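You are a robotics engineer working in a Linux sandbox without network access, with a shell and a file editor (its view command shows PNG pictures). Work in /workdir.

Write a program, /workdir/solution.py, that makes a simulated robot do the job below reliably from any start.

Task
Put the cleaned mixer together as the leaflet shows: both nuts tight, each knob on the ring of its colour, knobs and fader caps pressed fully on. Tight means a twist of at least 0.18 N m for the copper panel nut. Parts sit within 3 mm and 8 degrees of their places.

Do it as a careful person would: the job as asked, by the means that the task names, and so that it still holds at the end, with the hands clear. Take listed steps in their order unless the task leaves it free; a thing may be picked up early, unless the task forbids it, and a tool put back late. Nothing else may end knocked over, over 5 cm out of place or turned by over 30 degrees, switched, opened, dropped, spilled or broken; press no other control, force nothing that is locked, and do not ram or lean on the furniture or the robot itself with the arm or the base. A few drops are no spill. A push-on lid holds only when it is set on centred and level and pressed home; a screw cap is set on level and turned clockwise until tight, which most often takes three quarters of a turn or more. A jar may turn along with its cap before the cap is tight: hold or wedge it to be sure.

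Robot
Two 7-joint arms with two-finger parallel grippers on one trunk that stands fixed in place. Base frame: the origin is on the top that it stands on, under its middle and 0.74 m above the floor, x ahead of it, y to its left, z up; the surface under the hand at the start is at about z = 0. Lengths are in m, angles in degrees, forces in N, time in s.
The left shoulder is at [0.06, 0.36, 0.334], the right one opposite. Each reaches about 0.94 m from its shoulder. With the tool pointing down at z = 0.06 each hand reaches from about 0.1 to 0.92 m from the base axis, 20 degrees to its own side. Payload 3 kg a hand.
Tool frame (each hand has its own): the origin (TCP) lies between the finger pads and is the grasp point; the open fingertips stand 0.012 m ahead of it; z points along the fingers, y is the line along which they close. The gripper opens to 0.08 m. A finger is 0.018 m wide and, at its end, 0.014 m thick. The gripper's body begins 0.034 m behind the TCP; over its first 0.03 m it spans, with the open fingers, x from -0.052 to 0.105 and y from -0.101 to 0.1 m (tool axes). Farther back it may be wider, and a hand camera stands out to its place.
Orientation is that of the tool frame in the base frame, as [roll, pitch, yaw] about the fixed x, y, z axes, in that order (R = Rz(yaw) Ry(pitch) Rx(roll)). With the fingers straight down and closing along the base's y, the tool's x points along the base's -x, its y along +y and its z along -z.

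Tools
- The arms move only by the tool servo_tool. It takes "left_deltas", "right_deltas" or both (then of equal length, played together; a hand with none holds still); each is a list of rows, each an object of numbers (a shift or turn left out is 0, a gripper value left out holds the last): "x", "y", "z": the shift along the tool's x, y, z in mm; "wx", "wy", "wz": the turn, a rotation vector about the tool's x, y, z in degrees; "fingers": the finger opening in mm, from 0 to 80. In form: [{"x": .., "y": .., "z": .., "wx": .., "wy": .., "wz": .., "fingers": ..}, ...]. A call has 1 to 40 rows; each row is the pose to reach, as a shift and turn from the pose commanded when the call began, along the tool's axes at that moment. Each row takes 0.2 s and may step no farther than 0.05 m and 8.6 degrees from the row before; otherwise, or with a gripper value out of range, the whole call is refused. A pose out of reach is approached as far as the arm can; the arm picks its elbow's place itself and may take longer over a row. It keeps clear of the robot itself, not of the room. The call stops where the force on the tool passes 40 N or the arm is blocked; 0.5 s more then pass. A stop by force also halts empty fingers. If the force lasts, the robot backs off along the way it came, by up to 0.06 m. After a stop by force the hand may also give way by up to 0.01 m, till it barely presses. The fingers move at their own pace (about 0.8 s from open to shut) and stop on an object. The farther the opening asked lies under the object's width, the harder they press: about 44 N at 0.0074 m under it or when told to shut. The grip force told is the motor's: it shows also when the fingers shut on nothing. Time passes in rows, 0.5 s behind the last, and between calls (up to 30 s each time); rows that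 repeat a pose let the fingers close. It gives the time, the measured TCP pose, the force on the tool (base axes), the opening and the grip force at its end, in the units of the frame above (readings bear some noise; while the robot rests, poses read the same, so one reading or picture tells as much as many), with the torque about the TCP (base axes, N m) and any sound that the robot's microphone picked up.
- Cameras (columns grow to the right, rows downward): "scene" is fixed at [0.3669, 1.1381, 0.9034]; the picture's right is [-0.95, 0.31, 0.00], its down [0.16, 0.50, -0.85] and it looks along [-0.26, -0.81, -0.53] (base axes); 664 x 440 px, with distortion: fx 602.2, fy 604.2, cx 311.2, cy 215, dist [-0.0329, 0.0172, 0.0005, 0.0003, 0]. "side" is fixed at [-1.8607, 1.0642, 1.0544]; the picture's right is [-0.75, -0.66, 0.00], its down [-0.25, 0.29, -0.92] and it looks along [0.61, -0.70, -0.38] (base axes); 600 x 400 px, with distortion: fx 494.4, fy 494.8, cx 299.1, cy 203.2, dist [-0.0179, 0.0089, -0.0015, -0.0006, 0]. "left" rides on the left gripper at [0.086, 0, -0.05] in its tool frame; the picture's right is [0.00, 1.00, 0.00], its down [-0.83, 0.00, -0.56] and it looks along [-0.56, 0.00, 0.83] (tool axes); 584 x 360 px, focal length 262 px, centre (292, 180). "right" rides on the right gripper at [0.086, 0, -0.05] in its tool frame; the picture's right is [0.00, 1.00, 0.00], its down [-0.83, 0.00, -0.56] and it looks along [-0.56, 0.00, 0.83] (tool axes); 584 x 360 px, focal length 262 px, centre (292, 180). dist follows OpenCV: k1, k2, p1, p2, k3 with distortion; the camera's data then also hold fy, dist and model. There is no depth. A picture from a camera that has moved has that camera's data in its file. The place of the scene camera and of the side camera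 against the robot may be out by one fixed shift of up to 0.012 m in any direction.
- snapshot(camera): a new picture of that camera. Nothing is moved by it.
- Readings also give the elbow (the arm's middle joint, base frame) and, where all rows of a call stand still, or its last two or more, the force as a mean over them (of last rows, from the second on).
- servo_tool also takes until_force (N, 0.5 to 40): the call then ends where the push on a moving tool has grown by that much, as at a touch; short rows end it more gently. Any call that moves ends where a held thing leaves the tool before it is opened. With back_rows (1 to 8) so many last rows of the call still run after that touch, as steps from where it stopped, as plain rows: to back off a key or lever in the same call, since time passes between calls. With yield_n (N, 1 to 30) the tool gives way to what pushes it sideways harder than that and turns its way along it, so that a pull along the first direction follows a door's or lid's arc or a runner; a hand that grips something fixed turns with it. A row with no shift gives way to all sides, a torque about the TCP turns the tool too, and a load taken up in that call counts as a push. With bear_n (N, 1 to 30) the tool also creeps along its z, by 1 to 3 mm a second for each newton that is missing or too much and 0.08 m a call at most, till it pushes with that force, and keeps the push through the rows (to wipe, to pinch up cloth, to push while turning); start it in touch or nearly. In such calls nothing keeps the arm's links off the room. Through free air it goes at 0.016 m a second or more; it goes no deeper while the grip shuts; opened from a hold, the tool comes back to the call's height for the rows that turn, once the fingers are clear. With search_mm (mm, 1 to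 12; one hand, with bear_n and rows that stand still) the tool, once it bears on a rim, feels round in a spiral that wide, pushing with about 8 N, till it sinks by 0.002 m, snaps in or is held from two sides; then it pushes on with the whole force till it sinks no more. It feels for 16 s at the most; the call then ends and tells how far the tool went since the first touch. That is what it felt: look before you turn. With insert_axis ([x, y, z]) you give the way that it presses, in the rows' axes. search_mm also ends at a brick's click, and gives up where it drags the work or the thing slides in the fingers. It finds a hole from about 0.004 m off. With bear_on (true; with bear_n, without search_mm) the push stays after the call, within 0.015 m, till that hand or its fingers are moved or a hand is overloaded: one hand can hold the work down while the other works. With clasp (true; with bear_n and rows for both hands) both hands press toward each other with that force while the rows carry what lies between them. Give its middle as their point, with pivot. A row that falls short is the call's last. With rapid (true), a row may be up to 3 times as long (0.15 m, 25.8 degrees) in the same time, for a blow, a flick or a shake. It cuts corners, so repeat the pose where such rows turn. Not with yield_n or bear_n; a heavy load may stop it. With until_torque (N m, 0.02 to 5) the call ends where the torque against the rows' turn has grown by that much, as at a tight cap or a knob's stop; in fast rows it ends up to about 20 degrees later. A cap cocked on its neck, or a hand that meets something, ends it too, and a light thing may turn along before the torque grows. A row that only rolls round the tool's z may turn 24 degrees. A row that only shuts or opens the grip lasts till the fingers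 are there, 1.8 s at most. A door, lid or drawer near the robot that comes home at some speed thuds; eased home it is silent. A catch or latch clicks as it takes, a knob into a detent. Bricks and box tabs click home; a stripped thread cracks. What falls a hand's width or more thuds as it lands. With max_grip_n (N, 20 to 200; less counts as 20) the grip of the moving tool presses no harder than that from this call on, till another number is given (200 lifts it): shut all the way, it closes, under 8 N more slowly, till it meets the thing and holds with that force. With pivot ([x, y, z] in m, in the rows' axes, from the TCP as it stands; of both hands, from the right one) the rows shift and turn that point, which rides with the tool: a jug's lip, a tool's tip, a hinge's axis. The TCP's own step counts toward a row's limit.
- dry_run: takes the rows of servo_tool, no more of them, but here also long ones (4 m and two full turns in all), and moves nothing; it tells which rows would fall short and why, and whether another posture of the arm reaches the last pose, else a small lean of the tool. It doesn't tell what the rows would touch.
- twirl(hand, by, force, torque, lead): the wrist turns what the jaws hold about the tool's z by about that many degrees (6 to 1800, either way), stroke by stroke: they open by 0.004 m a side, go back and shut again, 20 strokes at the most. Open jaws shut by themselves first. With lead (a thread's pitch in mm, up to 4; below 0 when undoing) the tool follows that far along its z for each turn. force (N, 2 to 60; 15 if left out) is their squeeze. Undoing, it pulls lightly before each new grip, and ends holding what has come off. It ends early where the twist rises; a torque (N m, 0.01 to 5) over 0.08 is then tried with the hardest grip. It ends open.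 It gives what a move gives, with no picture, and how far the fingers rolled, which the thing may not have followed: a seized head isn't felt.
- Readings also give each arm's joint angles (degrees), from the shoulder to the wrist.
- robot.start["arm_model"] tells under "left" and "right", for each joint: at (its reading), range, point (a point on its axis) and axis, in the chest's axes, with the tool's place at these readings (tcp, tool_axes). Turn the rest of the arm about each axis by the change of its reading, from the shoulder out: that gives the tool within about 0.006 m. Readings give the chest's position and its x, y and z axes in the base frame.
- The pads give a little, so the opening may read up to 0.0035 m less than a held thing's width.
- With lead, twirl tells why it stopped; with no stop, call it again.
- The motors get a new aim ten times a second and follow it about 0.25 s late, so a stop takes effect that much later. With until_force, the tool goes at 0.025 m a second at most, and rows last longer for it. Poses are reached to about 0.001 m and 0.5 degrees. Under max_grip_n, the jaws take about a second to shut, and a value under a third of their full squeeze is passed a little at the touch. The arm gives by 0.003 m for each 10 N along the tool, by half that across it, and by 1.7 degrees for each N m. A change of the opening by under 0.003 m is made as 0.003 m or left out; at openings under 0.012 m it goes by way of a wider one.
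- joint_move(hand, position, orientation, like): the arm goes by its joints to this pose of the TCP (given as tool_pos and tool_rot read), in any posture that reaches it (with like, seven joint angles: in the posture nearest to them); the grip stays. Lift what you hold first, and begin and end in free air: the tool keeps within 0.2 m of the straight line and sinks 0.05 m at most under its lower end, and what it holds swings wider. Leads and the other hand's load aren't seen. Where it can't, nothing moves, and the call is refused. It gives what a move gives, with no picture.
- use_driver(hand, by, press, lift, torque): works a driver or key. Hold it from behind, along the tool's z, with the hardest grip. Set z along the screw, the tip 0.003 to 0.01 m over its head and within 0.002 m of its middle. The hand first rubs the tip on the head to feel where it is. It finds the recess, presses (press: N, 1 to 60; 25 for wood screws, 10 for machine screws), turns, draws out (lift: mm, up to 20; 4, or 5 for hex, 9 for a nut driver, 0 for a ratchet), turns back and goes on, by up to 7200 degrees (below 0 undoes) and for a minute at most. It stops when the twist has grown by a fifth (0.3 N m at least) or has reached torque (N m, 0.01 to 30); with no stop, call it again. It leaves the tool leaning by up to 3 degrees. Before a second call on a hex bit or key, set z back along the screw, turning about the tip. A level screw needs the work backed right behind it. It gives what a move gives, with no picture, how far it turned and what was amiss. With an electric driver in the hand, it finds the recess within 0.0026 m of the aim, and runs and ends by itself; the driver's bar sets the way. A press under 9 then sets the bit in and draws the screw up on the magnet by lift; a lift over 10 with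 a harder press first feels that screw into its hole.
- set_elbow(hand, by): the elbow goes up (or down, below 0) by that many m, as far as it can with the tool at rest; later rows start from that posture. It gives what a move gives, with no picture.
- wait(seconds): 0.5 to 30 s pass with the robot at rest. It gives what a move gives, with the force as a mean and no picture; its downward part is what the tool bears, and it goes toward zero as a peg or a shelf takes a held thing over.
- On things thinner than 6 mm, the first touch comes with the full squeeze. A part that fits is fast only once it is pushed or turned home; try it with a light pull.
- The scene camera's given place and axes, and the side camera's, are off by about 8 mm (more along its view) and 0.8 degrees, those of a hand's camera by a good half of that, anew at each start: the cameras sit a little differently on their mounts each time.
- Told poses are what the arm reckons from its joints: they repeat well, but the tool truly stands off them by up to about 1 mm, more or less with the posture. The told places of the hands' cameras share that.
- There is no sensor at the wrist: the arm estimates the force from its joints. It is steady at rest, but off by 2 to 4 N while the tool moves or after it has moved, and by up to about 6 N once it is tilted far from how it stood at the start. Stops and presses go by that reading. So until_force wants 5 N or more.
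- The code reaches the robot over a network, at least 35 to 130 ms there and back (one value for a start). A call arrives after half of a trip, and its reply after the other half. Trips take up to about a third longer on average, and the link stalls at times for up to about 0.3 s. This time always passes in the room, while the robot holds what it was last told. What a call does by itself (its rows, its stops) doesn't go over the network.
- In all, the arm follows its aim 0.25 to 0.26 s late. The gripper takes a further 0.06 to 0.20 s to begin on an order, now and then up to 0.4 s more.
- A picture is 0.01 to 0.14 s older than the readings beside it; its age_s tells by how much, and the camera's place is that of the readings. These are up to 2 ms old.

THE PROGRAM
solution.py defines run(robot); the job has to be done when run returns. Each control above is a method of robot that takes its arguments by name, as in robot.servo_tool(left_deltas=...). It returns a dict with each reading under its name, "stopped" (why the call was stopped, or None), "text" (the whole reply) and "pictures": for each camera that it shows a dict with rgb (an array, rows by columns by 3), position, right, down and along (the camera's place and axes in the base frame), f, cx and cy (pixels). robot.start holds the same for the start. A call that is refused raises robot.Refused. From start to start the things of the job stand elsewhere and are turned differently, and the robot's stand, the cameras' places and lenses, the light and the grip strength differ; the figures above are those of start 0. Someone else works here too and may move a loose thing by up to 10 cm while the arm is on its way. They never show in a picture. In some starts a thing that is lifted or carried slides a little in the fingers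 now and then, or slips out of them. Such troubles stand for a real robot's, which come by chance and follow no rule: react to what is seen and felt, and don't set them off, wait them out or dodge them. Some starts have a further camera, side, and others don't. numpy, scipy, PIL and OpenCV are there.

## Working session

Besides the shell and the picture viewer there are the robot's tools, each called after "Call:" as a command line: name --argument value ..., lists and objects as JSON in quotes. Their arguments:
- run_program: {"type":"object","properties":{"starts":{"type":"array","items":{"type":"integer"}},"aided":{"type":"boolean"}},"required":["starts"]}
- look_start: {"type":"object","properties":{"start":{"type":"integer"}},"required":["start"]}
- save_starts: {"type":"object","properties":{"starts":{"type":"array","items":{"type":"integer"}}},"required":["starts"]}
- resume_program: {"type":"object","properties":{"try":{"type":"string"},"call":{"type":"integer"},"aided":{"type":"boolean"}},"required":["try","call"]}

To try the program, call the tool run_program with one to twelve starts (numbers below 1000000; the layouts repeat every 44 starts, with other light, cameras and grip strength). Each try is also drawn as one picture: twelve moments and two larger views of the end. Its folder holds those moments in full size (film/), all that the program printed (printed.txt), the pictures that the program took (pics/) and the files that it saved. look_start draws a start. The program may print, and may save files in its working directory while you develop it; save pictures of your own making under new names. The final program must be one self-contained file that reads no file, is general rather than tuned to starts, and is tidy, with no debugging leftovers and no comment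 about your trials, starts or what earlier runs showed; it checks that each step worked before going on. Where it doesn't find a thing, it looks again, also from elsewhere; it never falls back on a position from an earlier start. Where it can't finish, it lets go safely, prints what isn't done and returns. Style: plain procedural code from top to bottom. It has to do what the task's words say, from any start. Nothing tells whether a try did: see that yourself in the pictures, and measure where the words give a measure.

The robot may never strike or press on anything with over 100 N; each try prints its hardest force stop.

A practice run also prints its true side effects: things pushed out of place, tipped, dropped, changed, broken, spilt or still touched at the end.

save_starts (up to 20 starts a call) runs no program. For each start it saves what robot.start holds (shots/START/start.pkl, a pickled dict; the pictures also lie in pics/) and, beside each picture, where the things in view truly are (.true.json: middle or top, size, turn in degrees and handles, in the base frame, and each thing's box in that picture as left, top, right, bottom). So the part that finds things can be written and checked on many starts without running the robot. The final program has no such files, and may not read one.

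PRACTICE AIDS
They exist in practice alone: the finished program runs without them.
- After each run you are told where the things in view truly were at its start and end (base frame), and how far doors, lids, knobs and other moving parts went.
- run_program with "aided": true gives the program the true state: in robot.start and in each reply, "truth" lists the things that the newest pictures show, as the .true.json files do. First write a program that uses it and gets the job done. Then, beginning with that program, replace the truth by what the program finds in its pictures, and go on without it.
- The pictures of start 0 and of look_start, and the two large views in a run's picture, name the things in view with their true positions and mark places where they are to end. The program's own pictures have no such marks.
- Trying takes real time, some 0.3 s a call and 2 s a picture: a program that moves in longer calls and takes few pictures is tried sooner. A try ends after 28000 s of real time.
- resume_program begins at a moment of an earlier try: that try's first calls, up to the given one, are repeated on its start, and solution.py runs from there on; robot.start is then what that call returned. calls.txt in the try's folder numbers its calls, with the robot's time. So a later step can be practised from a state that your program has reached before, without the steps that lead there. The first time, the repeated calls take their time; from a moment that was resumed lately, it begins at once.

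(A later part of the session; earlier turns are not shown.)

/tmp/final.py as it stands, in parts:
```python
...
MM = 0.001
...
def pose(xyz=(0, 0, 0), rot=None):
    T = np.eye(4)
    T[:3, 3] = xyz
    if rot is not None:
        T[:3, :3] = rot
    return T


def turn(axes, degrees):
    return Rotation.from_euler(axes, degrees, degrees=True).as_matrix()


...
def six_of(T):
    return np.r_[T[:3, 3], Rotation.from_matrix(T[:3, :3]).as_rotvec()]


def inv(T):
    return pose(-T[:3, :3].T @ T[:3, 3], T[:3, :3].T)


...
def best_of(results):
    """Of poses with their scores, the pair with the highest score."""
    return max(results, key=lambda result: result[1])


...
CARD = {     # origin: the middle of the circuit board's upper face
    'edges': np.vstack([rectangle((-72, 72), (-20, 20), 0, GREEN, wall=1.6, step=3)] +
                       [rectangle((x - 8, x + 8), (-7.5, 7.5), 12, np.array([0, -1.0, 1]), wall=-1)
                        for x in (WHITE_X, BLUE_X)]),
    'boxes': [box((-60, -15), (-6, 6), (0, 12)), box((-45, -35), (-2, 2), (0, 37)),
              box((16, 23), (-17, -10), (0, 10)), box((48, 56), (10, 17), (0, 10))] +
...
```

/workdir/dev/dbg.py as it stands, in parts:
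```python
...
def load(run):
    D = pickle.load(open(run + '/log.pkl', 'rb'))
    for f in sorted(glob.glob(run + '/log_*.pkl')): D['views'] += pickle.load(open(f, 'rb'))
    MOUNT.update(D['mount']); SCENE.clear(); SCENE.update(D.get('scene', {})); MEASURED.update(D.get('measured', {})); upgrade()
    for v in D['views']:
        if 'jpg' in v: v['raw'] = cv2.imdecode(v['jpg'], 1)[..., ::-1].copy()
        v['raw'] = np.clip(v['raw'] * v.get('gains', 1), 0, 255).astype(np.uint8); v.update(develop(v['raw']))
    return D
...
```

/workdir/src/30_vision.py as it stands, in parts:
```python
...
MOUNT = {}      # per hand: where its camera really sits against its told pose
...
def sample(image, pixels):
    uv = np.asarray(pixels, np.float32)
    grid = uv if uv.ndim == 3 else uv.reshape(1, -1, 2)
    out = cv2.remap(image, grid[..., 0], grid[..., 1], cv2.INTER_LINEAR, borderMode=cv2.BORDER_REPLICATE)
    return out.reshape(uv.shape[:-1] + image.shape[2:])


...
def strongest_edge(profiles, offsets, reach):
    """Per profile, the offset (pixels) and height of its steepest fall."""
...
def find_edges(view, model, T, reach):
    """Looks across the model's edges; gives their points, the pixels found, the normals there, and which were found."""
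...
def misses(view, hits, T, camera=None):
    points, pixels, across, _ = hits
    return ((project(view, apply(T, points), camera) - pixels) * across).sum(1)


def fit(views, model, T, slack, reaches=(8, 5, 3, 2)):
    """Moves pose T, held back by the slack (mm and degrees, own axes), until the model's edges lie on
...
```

View /tmp/p.png

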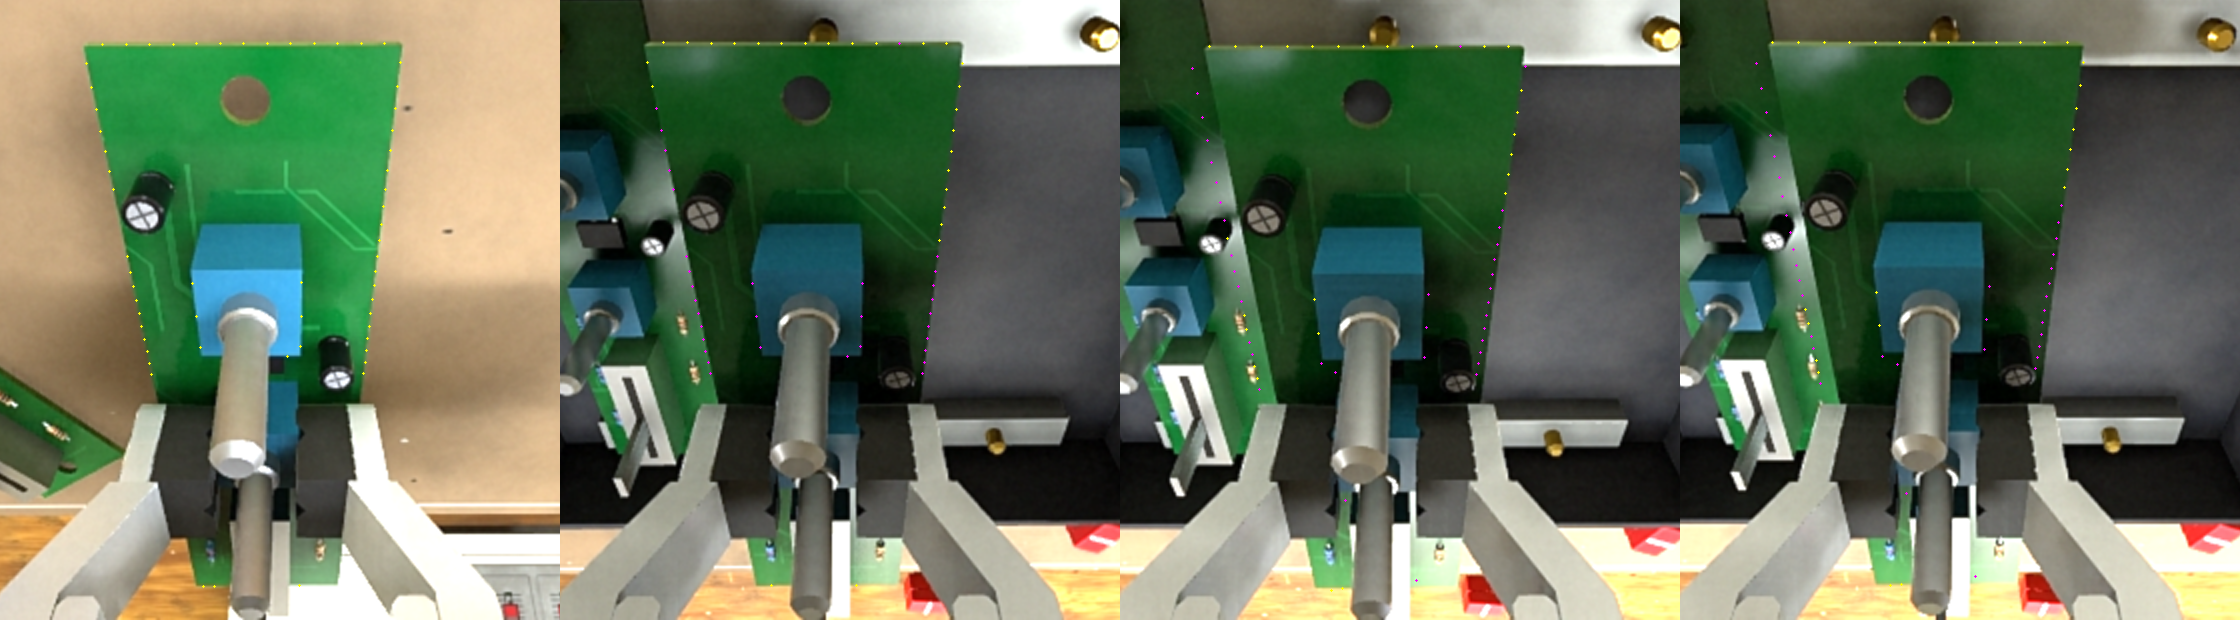

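```bash
cd /workdir && md5sum solution.py old/final_055.py && wc -l src/*.py && cat src/30_vision.py
```

```text
e55daa05808734bd6580e0d3daf2db7f  solution.py
e55daa05808734bd6580e0d3daf2db7f  old/final_055.py
   87 src/10_geo.py
  127 src/20_motion.py
  199 src/30_vision.py
  139 src/40_models.py
  108 src/45_scene.py
  242 src/50_parts.py
  172 src/60_travel.py
  246 src/70_find.py
  220 src/80_handle.py
  158 src/85_large.py
  221 src/90_small.py
   78 src/99_run.py
 1997 total
# ------------------------------------------------------------------ cameras

CAMERA = pose((0.086, 0, -0.05), np.array([[0, 1, 0], [-0.8264, 0, -0.5631], [-0.5631, 0, 0.8264]]).T)
MOUNT = {}      # per hand: where its camera really sits against its told pose
GAINS = {}      # per hand: the factors that take the colour cast out of its pictures
LIGHT = np.array([1, 1, 1]) / 3
GREEN = np.array([-1.0, 1, 0])
BLUE = np.array([-1.0, 0, 1])


def viewpoint(target, distance, yaw, pitch):
    """Tool pose from which the hand's camera looks at the target."""
    T = downward((0, 0, 0), yaw, pitch)
    return pose(np.asarray(target) - apply(T @ CAMERA, (0, 0, distance))) @ T


def develop(raw):
    """The picture smoothed, and once more on a scale of light on which blur shifts no edge."""
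    raw = np.asarray(raw, np.float32)
    return {'rgb': cv2.GaussianBlur(raw, (0, 0), 0.6), 'light': cv2.GaussianBlur((raw / 140) ** 1.5 * 140, (0, 0), 0.6)}


def look(robot, hand):
    pic = robot.snapshot(camera=hand)['pictures'][hand]
    axes = Rotation.from_matrix(np.array([pic['right'], pic['down'], pic['along']]).T).as_matrix()
    view = {'hand': hand, 'tool': tool(hand), 'opening': opening(hand), 'told': pose(pic['position'], axes),
            'f': pic['f'], 'centre': np.array([pic['cx'], pic['cy']]) - 0.5, **develop(GAINS[hand] * pic['rgb'])}
    record(view, pic)
    return view


def eye(view):
    return view['told'] @ MOUNT[view['hand']]


def project(view, points, camera=None):
    q = apply(inv(eye(view) if camera is None else camera), points)
    return q[..., :2] / np.maximum(q[..., 2:], 1e-3) * view['f'] + view['centre']


def on_level(view, pixels, z):
    """Where the rays through the pixels meet the level z."""
    E, uv = eye(view), (np.asarray(pixels) - view['centre']) / view['f']
    rays = np.concatenate([uv, np.ones(uv.shape[:-1] + (1,))], -1) @ E[:3, :3].T
    return E[:3, 3] + rays * (z - E[2, 3]) / np.minimum(rays[..., 2:], -0.05)


def sample(image, pixels):
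    uv = np.asarray(pixels, np.float32)
    grid = uv if uv.ndim == 3 else uv.reshape(1, -1, 2)
    out = cv2.remap(image, grid[..., 0], grid[..., 1], cv2.INTER_LINEAR, borderMode=cv2.BORDER_REPLICATE)
    return out.reshape(uv.shape[:-1] + image.shape[2:])


def white_balance(views, points, slack=0.0):
    """Takes the cast that these white or grey points show, if it passes the slack, out of the pictures to come."""
    rgb = np.vstack([sample(view['rgb'], project(view, points)) for view in views]) + 1
    gains = np.median(rgb.mean(-1, keepdims=True) / rgb, 0) * (1.01, 1.01, 0.98)
    note('white balance', views[0]['hand'], gains)
    if np.ptp(gains) > slack:
        GAINS[views[0]['hand']] *= gains


def in_frame(view, pixels, margin=3):
    return ((pixels > margin) & (pixels < np.array(view['rgb'].shape[1::-1]) - 1 - margin)).all(-1)


def box(x, y, z):
    """A box from its three ranges in mm."""
    return np.array([x, y, z], float).T * MM


def screened(origin, points, boxes):
    """Which of the points cannot be seen from the origin for the boxes."""
    hidden = np.zeros(len(points), bool)
    rays = points - origin
    rays = np.where(np.abs(rays) < 1e-9, 1e-9, rays)
    for low, high in boxes:
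        a, b = (low - origin) / rays, (high - origin) / rays
        enter, leave = np.minimum(a, b).max(1), np.maximum(a, b).min(1)
        hidden |= (enter < leave) & (leave > 0) & (enter < 1 - 0.5 * MM / norm(rays))
    return hidden


def finger_boxes(width, margin=0.0):
    w, pieces = width / MM / 2, ((9, 0, 14, -10, 12), (10.5, 3, 21, -22, -10), (11, 3, 27, -40, -22))
    return [box((-x - margin, x + margin), sorted((s * (w + y0 - margin), s * (w + y1 + margin))), (z0, z1 + margin))
            for s in (-1, 1) for x, y0, y1, z0, z1 in pieces]


def visible(view, points):
    T = inv(view['tool'])
    behind = screened(apply(T, eye(view)[:3, 3]), apply(T, points), finger_boxes(view['opening'], 1.5))
    return in_frame(view, project(view, points)) & ~behind


# ------------------------------------------------------------------ fitting outlines to pictures
# An outline has one row per edge point: place (3), outward normal (3), the colour weights that are
# higher inside than outside (3), and how far a wall hangs below it (negative: skip it if the wall shows).

def rectangle(x, y, z, colour, wall=0.0, step=5):
    rows = []
    for k, normal in enumerate((-1, 1)):
        for t in np.linspace(y[0] + 2, y[1] - 2, max(2, int((y[1] - y[0]) / step))):
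            rows.append([x[k], t, z, normal, 0, 0])
        for t in np.linspace(x[0] + 2, x[1] - 2, max(2, int((x[1] - x[0]) / step))):
            rows.append([t, y[k], z, 0, normal, 0])
    return np.array([np.r_[np.multiply(r[:3], MM), r[3:], colour, wall * MM] for r in rows])


def circle(x, y, z, radius, colour, count, wall=0.0):
    """With a negative radius the normals point inwards."""
    angles = np.arange(count) * 2 * np.pi / count
    return np.array([np.r_[np.array([x + radius * c, y + radius * s, z]) * MM, c, s, 0, colour, wall * MM]
                     for c, s in zip(np.cos(angles), np.sin(angles))])


def strongest_edge(profiles, offsets, reach):
    """Per profile, the offset (pixels) and height of its steepest fall."""
    fall = profiles[:, :-4] - profiles[:, 4:]
    offsets = offsets[2:-2]
    k = np.argmax((fall * (1 - 0.4 * (offsets / reach) ** 2))[:, 1:-1], 1) + 1
    a, b, c = (fall[np.arange(len(k)), k + i] for i in (-1, 0, 1))
    return offsets[k] + 0.5 * np.clip(0.5 * (a - c) / np.minimum(a - 2 * b + c, -1e-6), -1, 1), b


def find_edges(view, model, T, reach):
    """Looks across the model's edges; gives their points, the pixels found, the normals there, and which were found."""
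    edges, origin = model['edges'], apply(inv(T), eye(view)[:3, 3])
    points, normals = edges[:, :3].copy(), edges[:, 3:6]
    wall = np.where(((origin - points) * normals).sum(1) > 0, edges[:, 9], 0)
    points[:, 2] -= wall
    hidden = screened(origin, points + normals * 0.6 * MM, model['boxes'])
    keep = (wall >= 0) & ~hidden & visible(view, apply(T, points))
    points, normals, colours = points[keep], normals[keep], edges[keep, 6:9]
    if not keep.any():
        return points, np.zeros((0, 2)), np.zeros((0, 2)), np.zeros(0, bool)
    at = project(view, apply(T, points))
    along = unit(project(view, apply(T, points + np.cross(normals, UP) * 0.1 * MM)) - at)
    across = along[:, ::-1] * (1, -1)
    across *= np.sign(((project(view, apply(T, points + normals * 0.1 * MM)) - at) * across).sum(1))[:, None]
    offsets = np.arange(-reach - 1.5, reach + 1.6, 0.5)
    profiles = (sample(view['light'], at[:, None] + across[:, None] * offsets[:, None]) * colours[:, None]).sum(2)
    offset, height = strongest_edge(profiles, offsets, reach)
    return points, at + across * offset[:, None], across, height > 5


def misses(view, hits, T, camera=None):
    points, pixels, across, _ = hits
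    return ((project(view, apply(T, points), camera) - pixels) * across).sum(1)


def fit(views, model, T, slack, reaches=(8, 5, 3, 2)):
    """Moves pose T, held back by the slack (mm and degrees, own axes), until the model's edges lie on
    those in the views. Gives the pose and the share of the visible edge points that agree."""
    prior, stiffness = inv(T), 0.5 / np.r_[np.multiply(slack[:3], MM), np.radians(slack[3:])]
    for reach in reaches:
        hits = [find_edges(view, model, T, reach) for view in views]
        found = np.concatenate([h[3] for h in hits])
        if found.sum() < 8:
            return T, 0.0
        for _ in range(3):
            r, *moved = [np.concatenate([misses(view, h, T @ nudge(d)) for view, h in zip(views, hits)])
                         for d in np.vstack([np.zeros(6), np.eye(6) * 1e-6])]
            J = (np.array(moved) - r).T / 1e-6
            weight = found / (1 + (r / max(0.4, reach / 3 - 0.3)) ** 2)
            H = J.T @ (J * weight[:, None]) + np.diag(stiffness ** 2)
            T = T @ nudge(-np.linalg.solve(H, J.T @ (weight * r) + stiffness ** 2 * six_of(prior @ T)))
    return T, np.mean(found & (np.abs(r) < 1.0))


def match(view, model, z, count=1):
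    """Rough poses, with their scores, where the model's picture from above fits the level z."""
    cell = 2.5 * MM
    middle = on_level(view, view['centre'], z)
    xs, ys = (middle[i] + np.arange(-150, 151) * cell for i in (0, 1))
    places = np.stack(np.broadcast_arrays(xs[None], ys[:, None], z), -1)
    pixels = project(view, places)
    image = model['channels'](sample(cv2.GaussianBlur(view['rgb'], (0, 0), 1), pixels)).astype(np.float32)
    image[~in_frame(view, pixels)] = 0
    half = int(model['radius'] / cell)
    grid = np.stack(np.meshgrid(*[np.arange(-half, half + 1) * cell / MM] * 2), -1)
    best, best_yaw = np.full((301 - 2 * half,) * 2, -1.0), np.zeros((301 - 2 * half,) * 2)
    for yaw in range(-180, 180, 4):
        local = grid @ turn('z', yaw)[:2, :2]
        pattern = model['pattern'](local[..., 0], local[..., 1]).astype(np.float32)
        score = cv2.matchTemplate(image, pattern, cv2.TM_CCORR) / np.maximum(pattern, 0).sum()
        best_yaw[score > best] = yaw
        best = np.maximum(best, score)
    results = []
    for _ in range(count):
        row, col = np.unravel_index(np.argmax(best), best.shape)
        T = pose((xs[col + half], ys[row + half], z), turn('z', best_yaw[row, col]))
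        results.append((T, best[row, col]))
        local = apply(inv(T), places[half:-half, half:-half])
        best[(np.abs(local[..., :2]) < model['size']).all(-1)] = -1
    return results
```

```bash
cd /workdir && cat src/85_large.py && cat /tmp/a.py && cat dev/lib.py && cat dev/fviews.py
```

```text
# ------------------------------------------------------------------ cards and panel

def check_hold(robot, grasp, thing):
    """Measures how a card or the panel hangs in the fingers; tells whether it was seen."""
    hand, model = grasp['hand'], MODEL[thing['kind']]
    view, expected = look(robot, hand), tool(hand) @ grasp['held']
    T, share = fit([view], model, expected, (3, 3, 3, 5, 5, 3), (8, 5, 3, 2))
    if share < 0.8:
        starts = [tool(hand) @ pose((x, 0, z), turn('y', angle)) @ grasp['held']
                  for x in (-4 * MM, 4 * MM) for z in (0, 5 * MM) for angle in (0, -8, 8, -16, 16)]
        starts += [tool(hand) @ pose(rot=turn('x', angle)) @ grasp['held'] for angle in (-5, 5, -10, 10)]
        T, share = best_of([(T, share)] + [fit([view], model, S, (5, 3, 5, 5, 8, 3), (10, 8, 5, 3, 2)) for S in starts])
    note('in hand', six_of(inv(expected) @ T) * [1000, 1000, 1000, 57.3, 57.3, 57.3], round(share, 2), check(thing['kind'], T))
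    if share > 0.45:
        grasp['held'] = inv(tool(hand)) @ T
    return share > 0.45


def hover(robot, grasp, thing, seat):
    """Brings the held card or panel level and square, just over its seat, until a last look finds it so."""
    hand = grasp['hand']
    for _ in range(4):
        if not still_held(robot, grasp) or not check_hold(robot, grasp, thing):
            return False
        goal = raised(seat, 0.025) @ inv(grasp['held'])
        if tilt_of(goal @ pose(rot=DOWN)) > 28:
            return False
        if np.less(gap(tool(hand), goal), (2.5 * MM, 1)).all():
            return not settle(robot, hand, goal)
        move(robot, {hand: raised(goal, max(0, tool(hand)[2, 3] - goal[2, 3]))}, 0.01)
        lower(robot, hand, goal, 0.005)
    return False


def lower_into(robot, grasp, thing, seat):
    """Takes the held card or panel to its seat and lets it down onto it; tells whether it is down."""
    hand = grasp['hand']
    for shift in ((0, 0), (0, 0), (1, 1), (-1, -1), (1, -1), (-1, 1)):
        move(robot, {hand: raised(tool(hand), 0.035)}, 0.008)
        if not still_held(robot, grasp):
            return False
        check_hold(robot, grasp, thing)
        aim = seat @ pose((*np.multiply(shift, 0.8 * MM), 0))
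        above = raised(aim, 0.025) @ inv(grasp['held'])
        if not carry(robot, grasp, thing, above) or not hover(robot, grasp, thing, aim):
            return False
        goal = aim @ inv(grasp['held'])
        lower(robot, hand, raised(goal, 0.017), 0.004)
        height = lower(robot, hand, goal, MM, 3 * MM)
        note('down to %.1f' % (height / MM))
        if height < 2.5 * MM or not holding(hand):
            return still_held(robot, grasp)
    return False


def give_back(robot, grasp, thing):
    """Lays the panel on its strips again, or a card where it was taken from; if it has slipped, notes where."""
    hand = grasp['hand']
    if holding(hand):
        rise(robot, hand, 0.03)
        check_hold(robot, grasp, thing)
        place = SCENE['rest'] if thing['kind'] == 'panel' else squared('cap', thing['pose'], UP)
        if place[2, 3] < PANEL_Z + 0.003 and carry(robot, grasp, thing, raised(place, 0.03) @ inv(grasp['held'])):
            check_hold(robot, grasp, thing)
            goal = place @ inv(grasp['held'])
            move(robot, {hand: raised(goal, tool(hand)[2, 3] - goal[2, 3])}, 0.01)
            lower(robot, hand, goal, 0.002, 3 * MM)
        else:
            put_under(robot, grasp, thing)
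    T = tool(hand) @ grasp['held']
    thing['pose'] = raised(T, min(0, ground(relief(without=[thing]), T[:3, 3]) + 0.002 - T[2, 3]))
    let_go(robot, grasp, grasp['opening'] - grasp['width'])


def is_seated(robot, hand, thing, seat):
    """Looks whether the card or panel lies in its seat, and notes its pose."""
    model = MODEL[thing['kind']]
    for distance, pitch in ((0.17 if thing['kind'] == 'card' else 0.21, 20), (0.2, 30)):
        T, share = fit([view_of(robot, hand, seat[:3, 3], distance, 0, pitch)], model, seat, (10, 10, 5, 5, 5, 5))
        worst = norm(apply(T, model['edges'][:, :3]) - apply(seat, model['edges'][:, :3])).max()
        note('seated?', thing['kind'], show(T), 'seat', show(seat), round(share, 2), 'worst %.1f' % (worst / MM), check(thing['kind'], T))
        thing['pose'] = T if share > 0.6 else seat
        if share > 0.6 and worst < 3.5 * MM:
            return True
    return False


def fit_card(robot, place):
    near = apply(SCENE['board'], (0, -0.3, 0))
    for _ in range(8):
        if not SCENE['cards'] and not find_cards(robot, near):
            return False
        card = min(SCENE['cards'], key=lambda c: c.get('trouble', 0) + gap(c['pose'], SCENE['case'])[0])
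        grasp = pick_up(robot, card, seat_on(SCENE['case'], 'card', place))
        if isinstance(grasp, dict):
            hand = grasp['hand']
            seat = seat_on(MEASURED[hand], 'card', place)
            if lower_into(robot, grasp, card, seat):
                let_go(robot, grasp, grasp['opening'] - grasp['width'])
                if is_seated(robot, hand, card, seat):
                    note_fitted(card, place)
                    return True
            else:
                give_back(robot, grasp, card)
            check_cards(robot, hand)
        near = card['pose'][:3, 3]
        card.update(trouble=card.get('trouble', 0) + (grasp == 'blocked'), failed=[])
        if grasp != 'blocked' or card['trouble'] > 1:
            forget(card)
            find_cards(robot, near, len(SCENE['cards']) + 1)
    return False


def check_cards(robot, hand):
    """After a mishap: measures the case again, and counts a card that has left its pins as loose."""
    before = MEASURED[hand]
    measure_case(robot, hand)
    MEASURED[OTHER[hand]] = MEASURED[hand] @ inv(before) @ MEASURED[OTHER[hand]]
    for card in SCENE['fitted']:
        if not is_seated(robot, hand, card, seat_on(MEASURED[hand], 'card', card['place'])):
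            forget(card)
            SCENE['cards'].append(card)


def fit_cards(robot):
    for _ in range(7):
        empty = [(0, y) for y in reversed(CHANNELS) if not is_fitted('card', (0, y))]
        if not empty or not fit_card(robot, empty[0]):
            return not empty
    return False


def fit_panel(robot):
    """Seats the panel. If it won't go on, it is laid aside again while the cards are checked."""
    panel = SCENE['panel']
    for _ in range(8):
        aside = gap(panel['pose'], SCENE['case'])[0] > 0.2
        grasp = pick_up(robot, panel, seat_on(SCENE['case'], 'panel', (0, 0)))
        if isinstance(grasp, dict):
            hand = grasp['hand']
            seat = seat_on(MEASURED[hand], 'panel', (0, 0))
            if aside and lower_into(robot, grasp, panel, seat):
                let_go(robot, grasp, grasp['opening'] - grasp['width'])
                if is_seated(robot, hand, panel, seat):
                    note_fitted(panel, (0, 0))
                    return True
            else:
                give_back(robot, grasp, panel)
        panel['failed'] = []
        if not find_panel(robot, hand_for(panel['pose'][:3, 3] + (0, 0.1, 0))):
            return False
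        if isinstance(grasp, dict) and gap(panel['pose'], SCENE['case'])[0] > 0.2:
            check_cards(robot, hand)
            if not fit_cards(robot):
                return False
    return False
exec(open('/workdir/dev/fviews.py').read())
V=final_views('runs/055_start34'); MOUNT.update(left=np.eye(4),right=np.eye(4)); GAINS.update(left=np.ones(3),right=np.ones(3))
cal=[v for v in V.values() if v['hand']=='right'][2:6]
for v in cal: v.update(develop(v['raw']))
MOUNT['right'],P=mount_from(cal,pose((0.41,0.26,PANEL_Z)))
white_balance(cal,apply(P,np.vstack([circle(WHITE_X, y, 0, 9, LIGHT, 8)[:, :3] for y in CHANNELS])))
held=inv(downward((WHITE_X*MM,0,15*MM),180,0))
ims=[];keep=[]
for c in (88,92,94,141,143,176,178,206,209,212):
    v=V[c]; v.update(develop(v['raw']*GAINS['right']),opening=0.014)
    T,sh=fit([v],CARD,v['tool']@held,(3,3,3,5,5,3))
    h=find_edges(v,CARD,T,2)
    print(c,round(sh,2),len(h[3]),h[3].mean().round(2),six_of(inv(v['tool']@held)@T)*[1000,1000,1000,57,57,57], v['raw'][120:130,250:260].mean((0,1)))
    keep.append(v)
    if c in (92,141,206,88): ims.append(overlay(dict(v,rgb=v['rgb']*2.5),CARD,T,2)[100:,300:860])
save('/tmp/p.png',tile(ims,4)); pickle.dump((keep,dict(MOUNT),held),open('/tmp/dark.pkl','wb'))
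import glob
for _f in sorted(glob.glob('/workdir/src/*.py')) + ['/workdir/dev/dbg.py']:
    exec(compile(open(_f).read(), _f, 'exec'))
def save(f, im): cv2.imwrite(f, np.ascontiguousarray(np.clip(im, 0, 255).astype(np.uint8)[..., ::-1]))
def tile(ims, cols):
    H = max(i.shape[0] for i in ims); W = max(i.shape[1] for i in ims)
    M = np.zeros(((len(ims) + cols - 1) // cols * H, cols * W, 3), np.uint8)
    for k, i in enumerate(ims): M[k // cols * H:k // cols * H + i.shape[0], k % cols * W:k % cols * W + i.shape[1]] = np.clip(i, 0, 255)
    return M
def overlay(view, model, T, sc=2, finder=None):
    im = cv2.resize(np.clip(view['rgb'], 0, 255).astype(np.uint8), None, fx=sc, fy=sc, interpolation=cv2.INTER_CUBIC)
    hits = (finder or find_edges)(view, model, T, 2)
    if len(hits[0]):
        r = misses(view, hits, T)
        for p, ok, e in zip(project(view, apply(T, hits[0])), hits[3], r):
            cv2.circle(im, tuple(np.round((p + 0.5) * sc - 0.5).astype(int).tolist()), 1, (255, 255, 0) if ok and abs(e) < 1 else (255, 0, 255), -1)
    return im
def old_views(run, tag, hand):
    out = []
    for l in pickle.load(open(run + '/log.pkl', 'rb')):
        if l['tag'] == tag and l['h'] == hand:
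            pic = l['pic']
            axes = Rotation.from_matrix(np.array([pic['right'], pic['down'], pic['along']]).T).as_matrix()
            out.append({'hand': hand, 'rgb': cv2.GaussianBlur(np.asarray(pic['rgb'], np.float32), (0, 0), 0.6), 'told': pose(pic['position'], axes), 'f': pic['f'], 'centre': np.array([pic['cx'], pic['cy']]) - 0.5, 'tool': pose(l['pos'], turn('xyz', l['rot'])), 'opening': l['w']})
    return out
exec(open('/workdir/dev/lib.py').read())
import json
def final_views(r):
    fs=sorted(f for f in glob.glob(r+'/pics/*.png') if '000_' not in f)
    snaps=[int(l.split()[0]) for l in open(r+'/calls.txt') if 'snapshot' in l]
    out={}
    for c,f in zip(snaps,fs):
        J=json.load(open(f[:-3]+'json')); axes=Rotation.from_matrix(np.array([J['right'],J['down'],J['along']]).T).as_matrix()
        told=pose(J['position'],axes); raw=cv2.imread(f)[...,::-1].copy()
        out[c]={'hand':'left' if 'left' in f else 'right','told':told,'tool':told@inv(CAMERA),'f':J['f'],'centre':np.array([J['cx'],J['cy']])-0.5,'opening':0.08,'raw':raw,'call':c}
    return out
```

```bash
cd /workdir && cat > /tmp/b.py <<'E'
exec(open('/workdir/dev/fviews.py').read())
keep,M,held=pickle.load(open('/tmp/dark.pkl','rb')); MOUNT.update(M)
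src=open('src/30_vision.py').read()
a=src.index('def find_edges'); b=src.index('def misses')
base=src[a:b]
def variant(expr):
    s=base.replace("    profiles = (sample(view['light'], at[:, None] + across[:, None] * offsets[:, None]) * colours[:, None]).sum(2)\n    offset, height = strongest_edge(profiles, offsets, reach)",
     "    strips = sample(view['light'], at[:, None] + across[:, None] * offsets[:, None])\n    offset, height = strongest_edge((strips * colours[:, None]).sum(2), offsets, reach)\n    DBG.append((height,strips.max((1,2)),strips.mean((1,2))))").replace('height > 5','height > '+expr)
    exec(s,globals())
DBG=[]
def hold(v):
    T, share = fit([v], CARD, v['tool']@held, (3, 3, 3, 5, 5, 3), (8, 5, 3, 2))
    s0=share
    if share < 0.8:
        starts = [v['tool'] @ pose((x, 0, z), turn('y', angle)) @ held for x in (-4 * MM, 4 * MM) for z in (0, 5 * MM) for angle in (0, -8, 8, -16, 16)]
        starts += [v['tool'] @ pose(rot=turn('x', angle)) @ held for angle in (-5, 5, -10, 10)]
        T, share = best_of([(T, share)] + [fit([v], CARD, S, (5, 3, 5, 5, 8, 3), (10, 8, 5, 3, 2)) for S in starts])
    return s0,share,six_of(inv(v['tool']@held)@T)*[1000,1000,1000,57,57,57]
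for expr in ['5','np.minimum(5, 1 + 0.1 * strips.max((1, 2)))','np.minimum(5, 0.8 * np.sqrt(strips.max((1, 2))))','np.minimum(5, 0.6 * np.sqrt(strips.max((1, 2))))','1.5']:
    variant(expr); print(expr)
    for v in keep:
        s0,s,d=hold(v); print('  ',v['call'],round(s0,2),round(s,2),d.round(1))
v=keep[1]; DBG.clear(); T,_=fit([v],CARD,v['tool']@held,(3,3,3,5,5,3)); h=find_edges(v,CARD,T,2); r=misses(v,h,T)
for p,a,b,c,e in zip(h[0],*DBG[-1],r): print((p*1000).round(0),round(a,1),round(b,1),round(c,1),round(e,1))
E
python3 /tmp/b.py
```

```text
5
   88 1.0 1.0 [-0.  -0.7 -0.2 -0.2 -0.1  0.1]
   92 0.42 0.47 [ 1.1  0.5  2.4  0.2 -1.9 -0.3]
   94 0.53 0.54 [ 1.9  0.8  4.3 -2.1 -3.3  0.3]
   141 0.42 0.45 [-0.3 -0.8  0.2 -0.1  0.  -0. ]
   143 0.42 0.46 [ 2.   0.4  5.5 -3.2 -3.7  0.9]
   176 0.38 0.4 [ 1.1  0.6  3.2  0.1 -2.2  0. ]
   178 0.35 0.37 [-0.3 -0.7 -0.6  0.   0.2 -0.1]
   206 0.44 0.44 [ 0.6  0.2  4.   5.5  2.  -1.1]
   209 0.86 0.86 [-0.1 -0.7 -0.9  0.   0.2 -0.2]
   212 0.75 0.75 [-0.1 -0.8 -0.7 -0.2  0.4 -0.1]
np.minimum(5, 1 + 0.1 * strips.max((1, 2)))
   88 1.0 1.0 [-0.  -0.7 -0.2 -0.2 -0.1  0.1]
   92 0.59 0.59 [ 0.1 -0.6 -0.2 -0.  -0.1 -0.1]
   94 0.7 0.7 [ 0.1 -0.8 -0.2 -0.2  0.   0. ]
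   141 0.55 0.55 [-0.3 -0.7  0.2  0.1  0.  -0.1]
   143 0.63 0.63 [-0.2 -0.8  0.2  0.2 -0.  -0. ]
   176 0.52 0.53 [-0.3 -1.  -0.6 -0.2  0.3  0.2]
   178 0.57 0.57 [-0.3 -0.8 -0.5  0.1  0.2  0. ]
   206 0.58 0.58 [-0.1 -0.9 -0.9 -0.4  0.2 -0. ]
   209 0.94 0.94 [-0.1 -0.7 -0.9  0.1  0.2 -0.2]
   212 0.9 0.9 [-0.1 -0.8 -0.8 -0.3  0.4 -0.1]
np.minimum(5, 0.8 * np.sqrt(strips.max((1, 2))))
   88 1.0 1.0 [-0.  -0.7 -0.2 -0.2 -0.1  0.1]
   92 0.54 0.56 [ 0.1 -0.6 -0.2  0.1 -0.1 -0.2]
   94 0.63 0.63 [ 0.1 -0.8 -0.2 -0.3  0.   0. ]
   141 0.5 0.5 [-0.3 -0.7  0.2  0.1  0.  -0.1]
   143 0.55 0.57 [-0.2 -0.8  0.2  0.1  0.  -0.1]
   176 0.43 0.48 [-0.3 -1.  -0.6 -0.2  0.3  0.2]
   178 0.55 0.55 [-0.3 -0.8 -0.5  0.   0.2  0. ]
   206 0.4 0.5 [-0.1 -0.9 -1.  -0.6  0.3 -0. ]
   209 0.92 0.92 [-0.1 -0.7 -0.9  0.1  0.2 -0.2]
   212 0.87 0.87 [-0.1 -0.8 -0.8 -0.1  0.4 -0.1]
np.minimum(5, 0.6 * np.sqrt(strips.max((1, 2))))
   88 1.0 1.0 [-0.  -0.7 -0.2 -0.2 -0.1  0.1]
   92 0.62 0.63 [ 0.1 -0.7 -0.2 -0.1 -0.1 -0.1]
   94 0.7 0.7 [ 0.1 -0.8 -0.2 -0.2  0.   0. ]
   141 0.67 0.67 [-0.3 -0.8  0.2  0.   0.  -0. ]
   143 0.63 0.63 [-0.2 -0.8  0.2  0.1  0.  -0. ]
   176 0.57 0.58 [-0.3 -0.9 -0.6  0.1  0.2  0.1]
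   178 0.58 0.58 [-0.3 -0.8 -0.5  0.1  0.2  0. ]
   206 0.6 0.62 [-0.1 -0.9 -0.9 -0.5  0.2  0. ]
   209 0.97 0.97 [-0.1 -0.7 -0.9  0.   0.2 -0.2]
   212 0.93 0.93 [-0.1 -0.8 -0.7 -0.2  0.4 -0.1]
1.5
   88 1.0 1.0 [-0.  -0.7 -0.2 -0.2 -0.1  0.1]
   92 0.73 0.73 [ 0.1 -0.8 -0.2 -0.2 -0.1  0.1]
   94 0.77 0.77 [ 0.1 -0.8 -0.2 -0.3  0.   0.1]
   141 0.77 0.77 [-0.3 -0.9  0.2 -0.2  0.   0.1]
   143 0.77 0.77 [-0.2 -0.9  0.2 -0.1  0.   0. ]
   176 0.73 0.75 [-0.3 -0.9 -0.6  0.1  0.2  0.2]
   178 0.72 0.72 [-0.3 -0.9 -0.5 -0.1  0.2  0.1]
   206 0.77 0.78 [-0.1 -1.  -0.9 -0.7  0.3  0.1]
   209 0.98 0.98 [-0.1 -0.7 -0.9  0.1  0.2 -0.2]
   212 1.0 1.0 [-0.1 -0.8 -0.7 -0.2  0.4 -0.1]
[-72.  -9.   0.] 35.0 112.6 59.5 0.2
[-72.  15.   0.] 36.0 102.0 48.2 -0.5
[-72.  18.   0.] 35.7 95.7 46.0 -0.5
[ 13. -20.   0.] 1.5 13.5 7.7 -1.1
[ 16. -20.   0.] 1.8 17.1 10.8 -0.6
[ 19. -20.   0.] 2.1 20.3 12.8 -0.8
[ 22. -20.   0.] 2.4 18.5 11.8 0.0
[ 25. -20.   0.] 2.8 18.4 11.8 -0.2
[ 28. -20.   0.] 2.9 18.6 12.1 0.4
[ 31. -20.   0.] 2.1 18.1 12.2 -0.9
[ 34. -20.   0.] 1.9 16.3 10.4 0.2
[ 37. -20.   0.] 3.1 15.2 9.6 -0.6
[ 40. -20.   0.] 3.9 13.8 9.4 0.1
[ 43. -20.   0.] 5.3 13.6 9.3 0.2
[ 46. -20.   0.] 6.3 15.3 9.7 -0.0
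[ 49. -20.   0.] 7.0 14.5 9.8 0.1
[ 52. -20.   0.] 7.1 14.7 9.3 0.1
[ 55. -20.   0.] 7.6 16.3 9.5 0.1
[ 58. -20.   0.] 8.2 17.0 9.0 0.2
[ 61. -20.   0.] 7.8 17.4 9.6 0.3
[ 64. -20.   0.] 8.1 17.1 10.3 -0.1
[ 67. -20.   0.] 8.6 17.8 10.7 0.0
[ 70. -20.   0.] 5.4 83.7 47.6 -0.4
[ 72. -18.  -2.] 5.3 62.4 36.2 1.5
[ 72. -15.  -2.] 5.2 56.7 32.2 1.2
[ 72. -12.  -2.] 5.0 49.2 28.5 0.0
[72. -9. -2.] 5.8 41.7 24.7 0.7
[72. -6. -2.] 6.4 26.0 17.0 0.0
[72. -3. -2.] 10.6 25.7 10.0 -0.1
[72.  0. -2.] 8.5 26.2 9.5 -0.1
[72.  3. -2.] 8.6 26.0 11.1 -0.1
[72.  6. -2.] 8.6 26.8 11.2 -0.1
[72.  9. -2.] 7.9 27.6 12.7 -0.0
[72. 12. -2.] 6.2 28.9 15.4 -0.0
[72. 15. -2.] 6.8 28.7 15.4 -0.2
[72. 18. -2.] 6.9 27.0 13.2 0.0
[13. 20.  0.] -2.3 26.3 8.9 2.5
[16. 20.  0.] -0.9 27.5 9.9 -2.5
[19. 20.  0.] -1.1 27.5 10.0 2.5
[22. 20.  0.] -1.0 29.3 10.2 2.4
[25. 20.  0.] -0.5 29.1 10.8 -2.4
[28. 20.  0.] -0.4 25.4 10.7 2.5
[31. 20.  0.] 0.2 26.5 11.9 2.3
[34. 20.  0.] 0.8 29.2 13.6 2.5
[37. 20.  0.] 0.4 34.3 16.0 2.2
[40. 20.  0.] 1.2 39.7 19.3 1.8
[52. 20.  0.] 1.3 42.4 21.4 -1.6
[55. 20.  0.] 1.8 29.8 15.3 -1.7
[58. 20.  0.] 2.3 19.5 10.6 -0.6
[61. 20.  0.] 4.0 13.5 5.0 -0.1
[64. 20.  0.] 4.8 14.3 4.7 0.0
[67. 20.  0.] 5.0 15.9 5.5 0.2
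[70. 20.  0.] 6.6 19.9 7.5 0.1
[30. -6. 12.] 2.0 12.1 4.0 0.3
[32. -8. 12.] 1.2 11.2 4.1 -0.1
[38. -8. 12.] 2.4 12.6 4.7 -0.5
[44. -8. 12.] 4.6 22.2 7.3 0.2
[32.  8. 12.] 3.8 12.3 4.7 0.0
[38.  8. 12.] 4.4 14.3 5.5 -0.0
[44.  8. 12.] 5.1 18.6 7.3 -0.0
```

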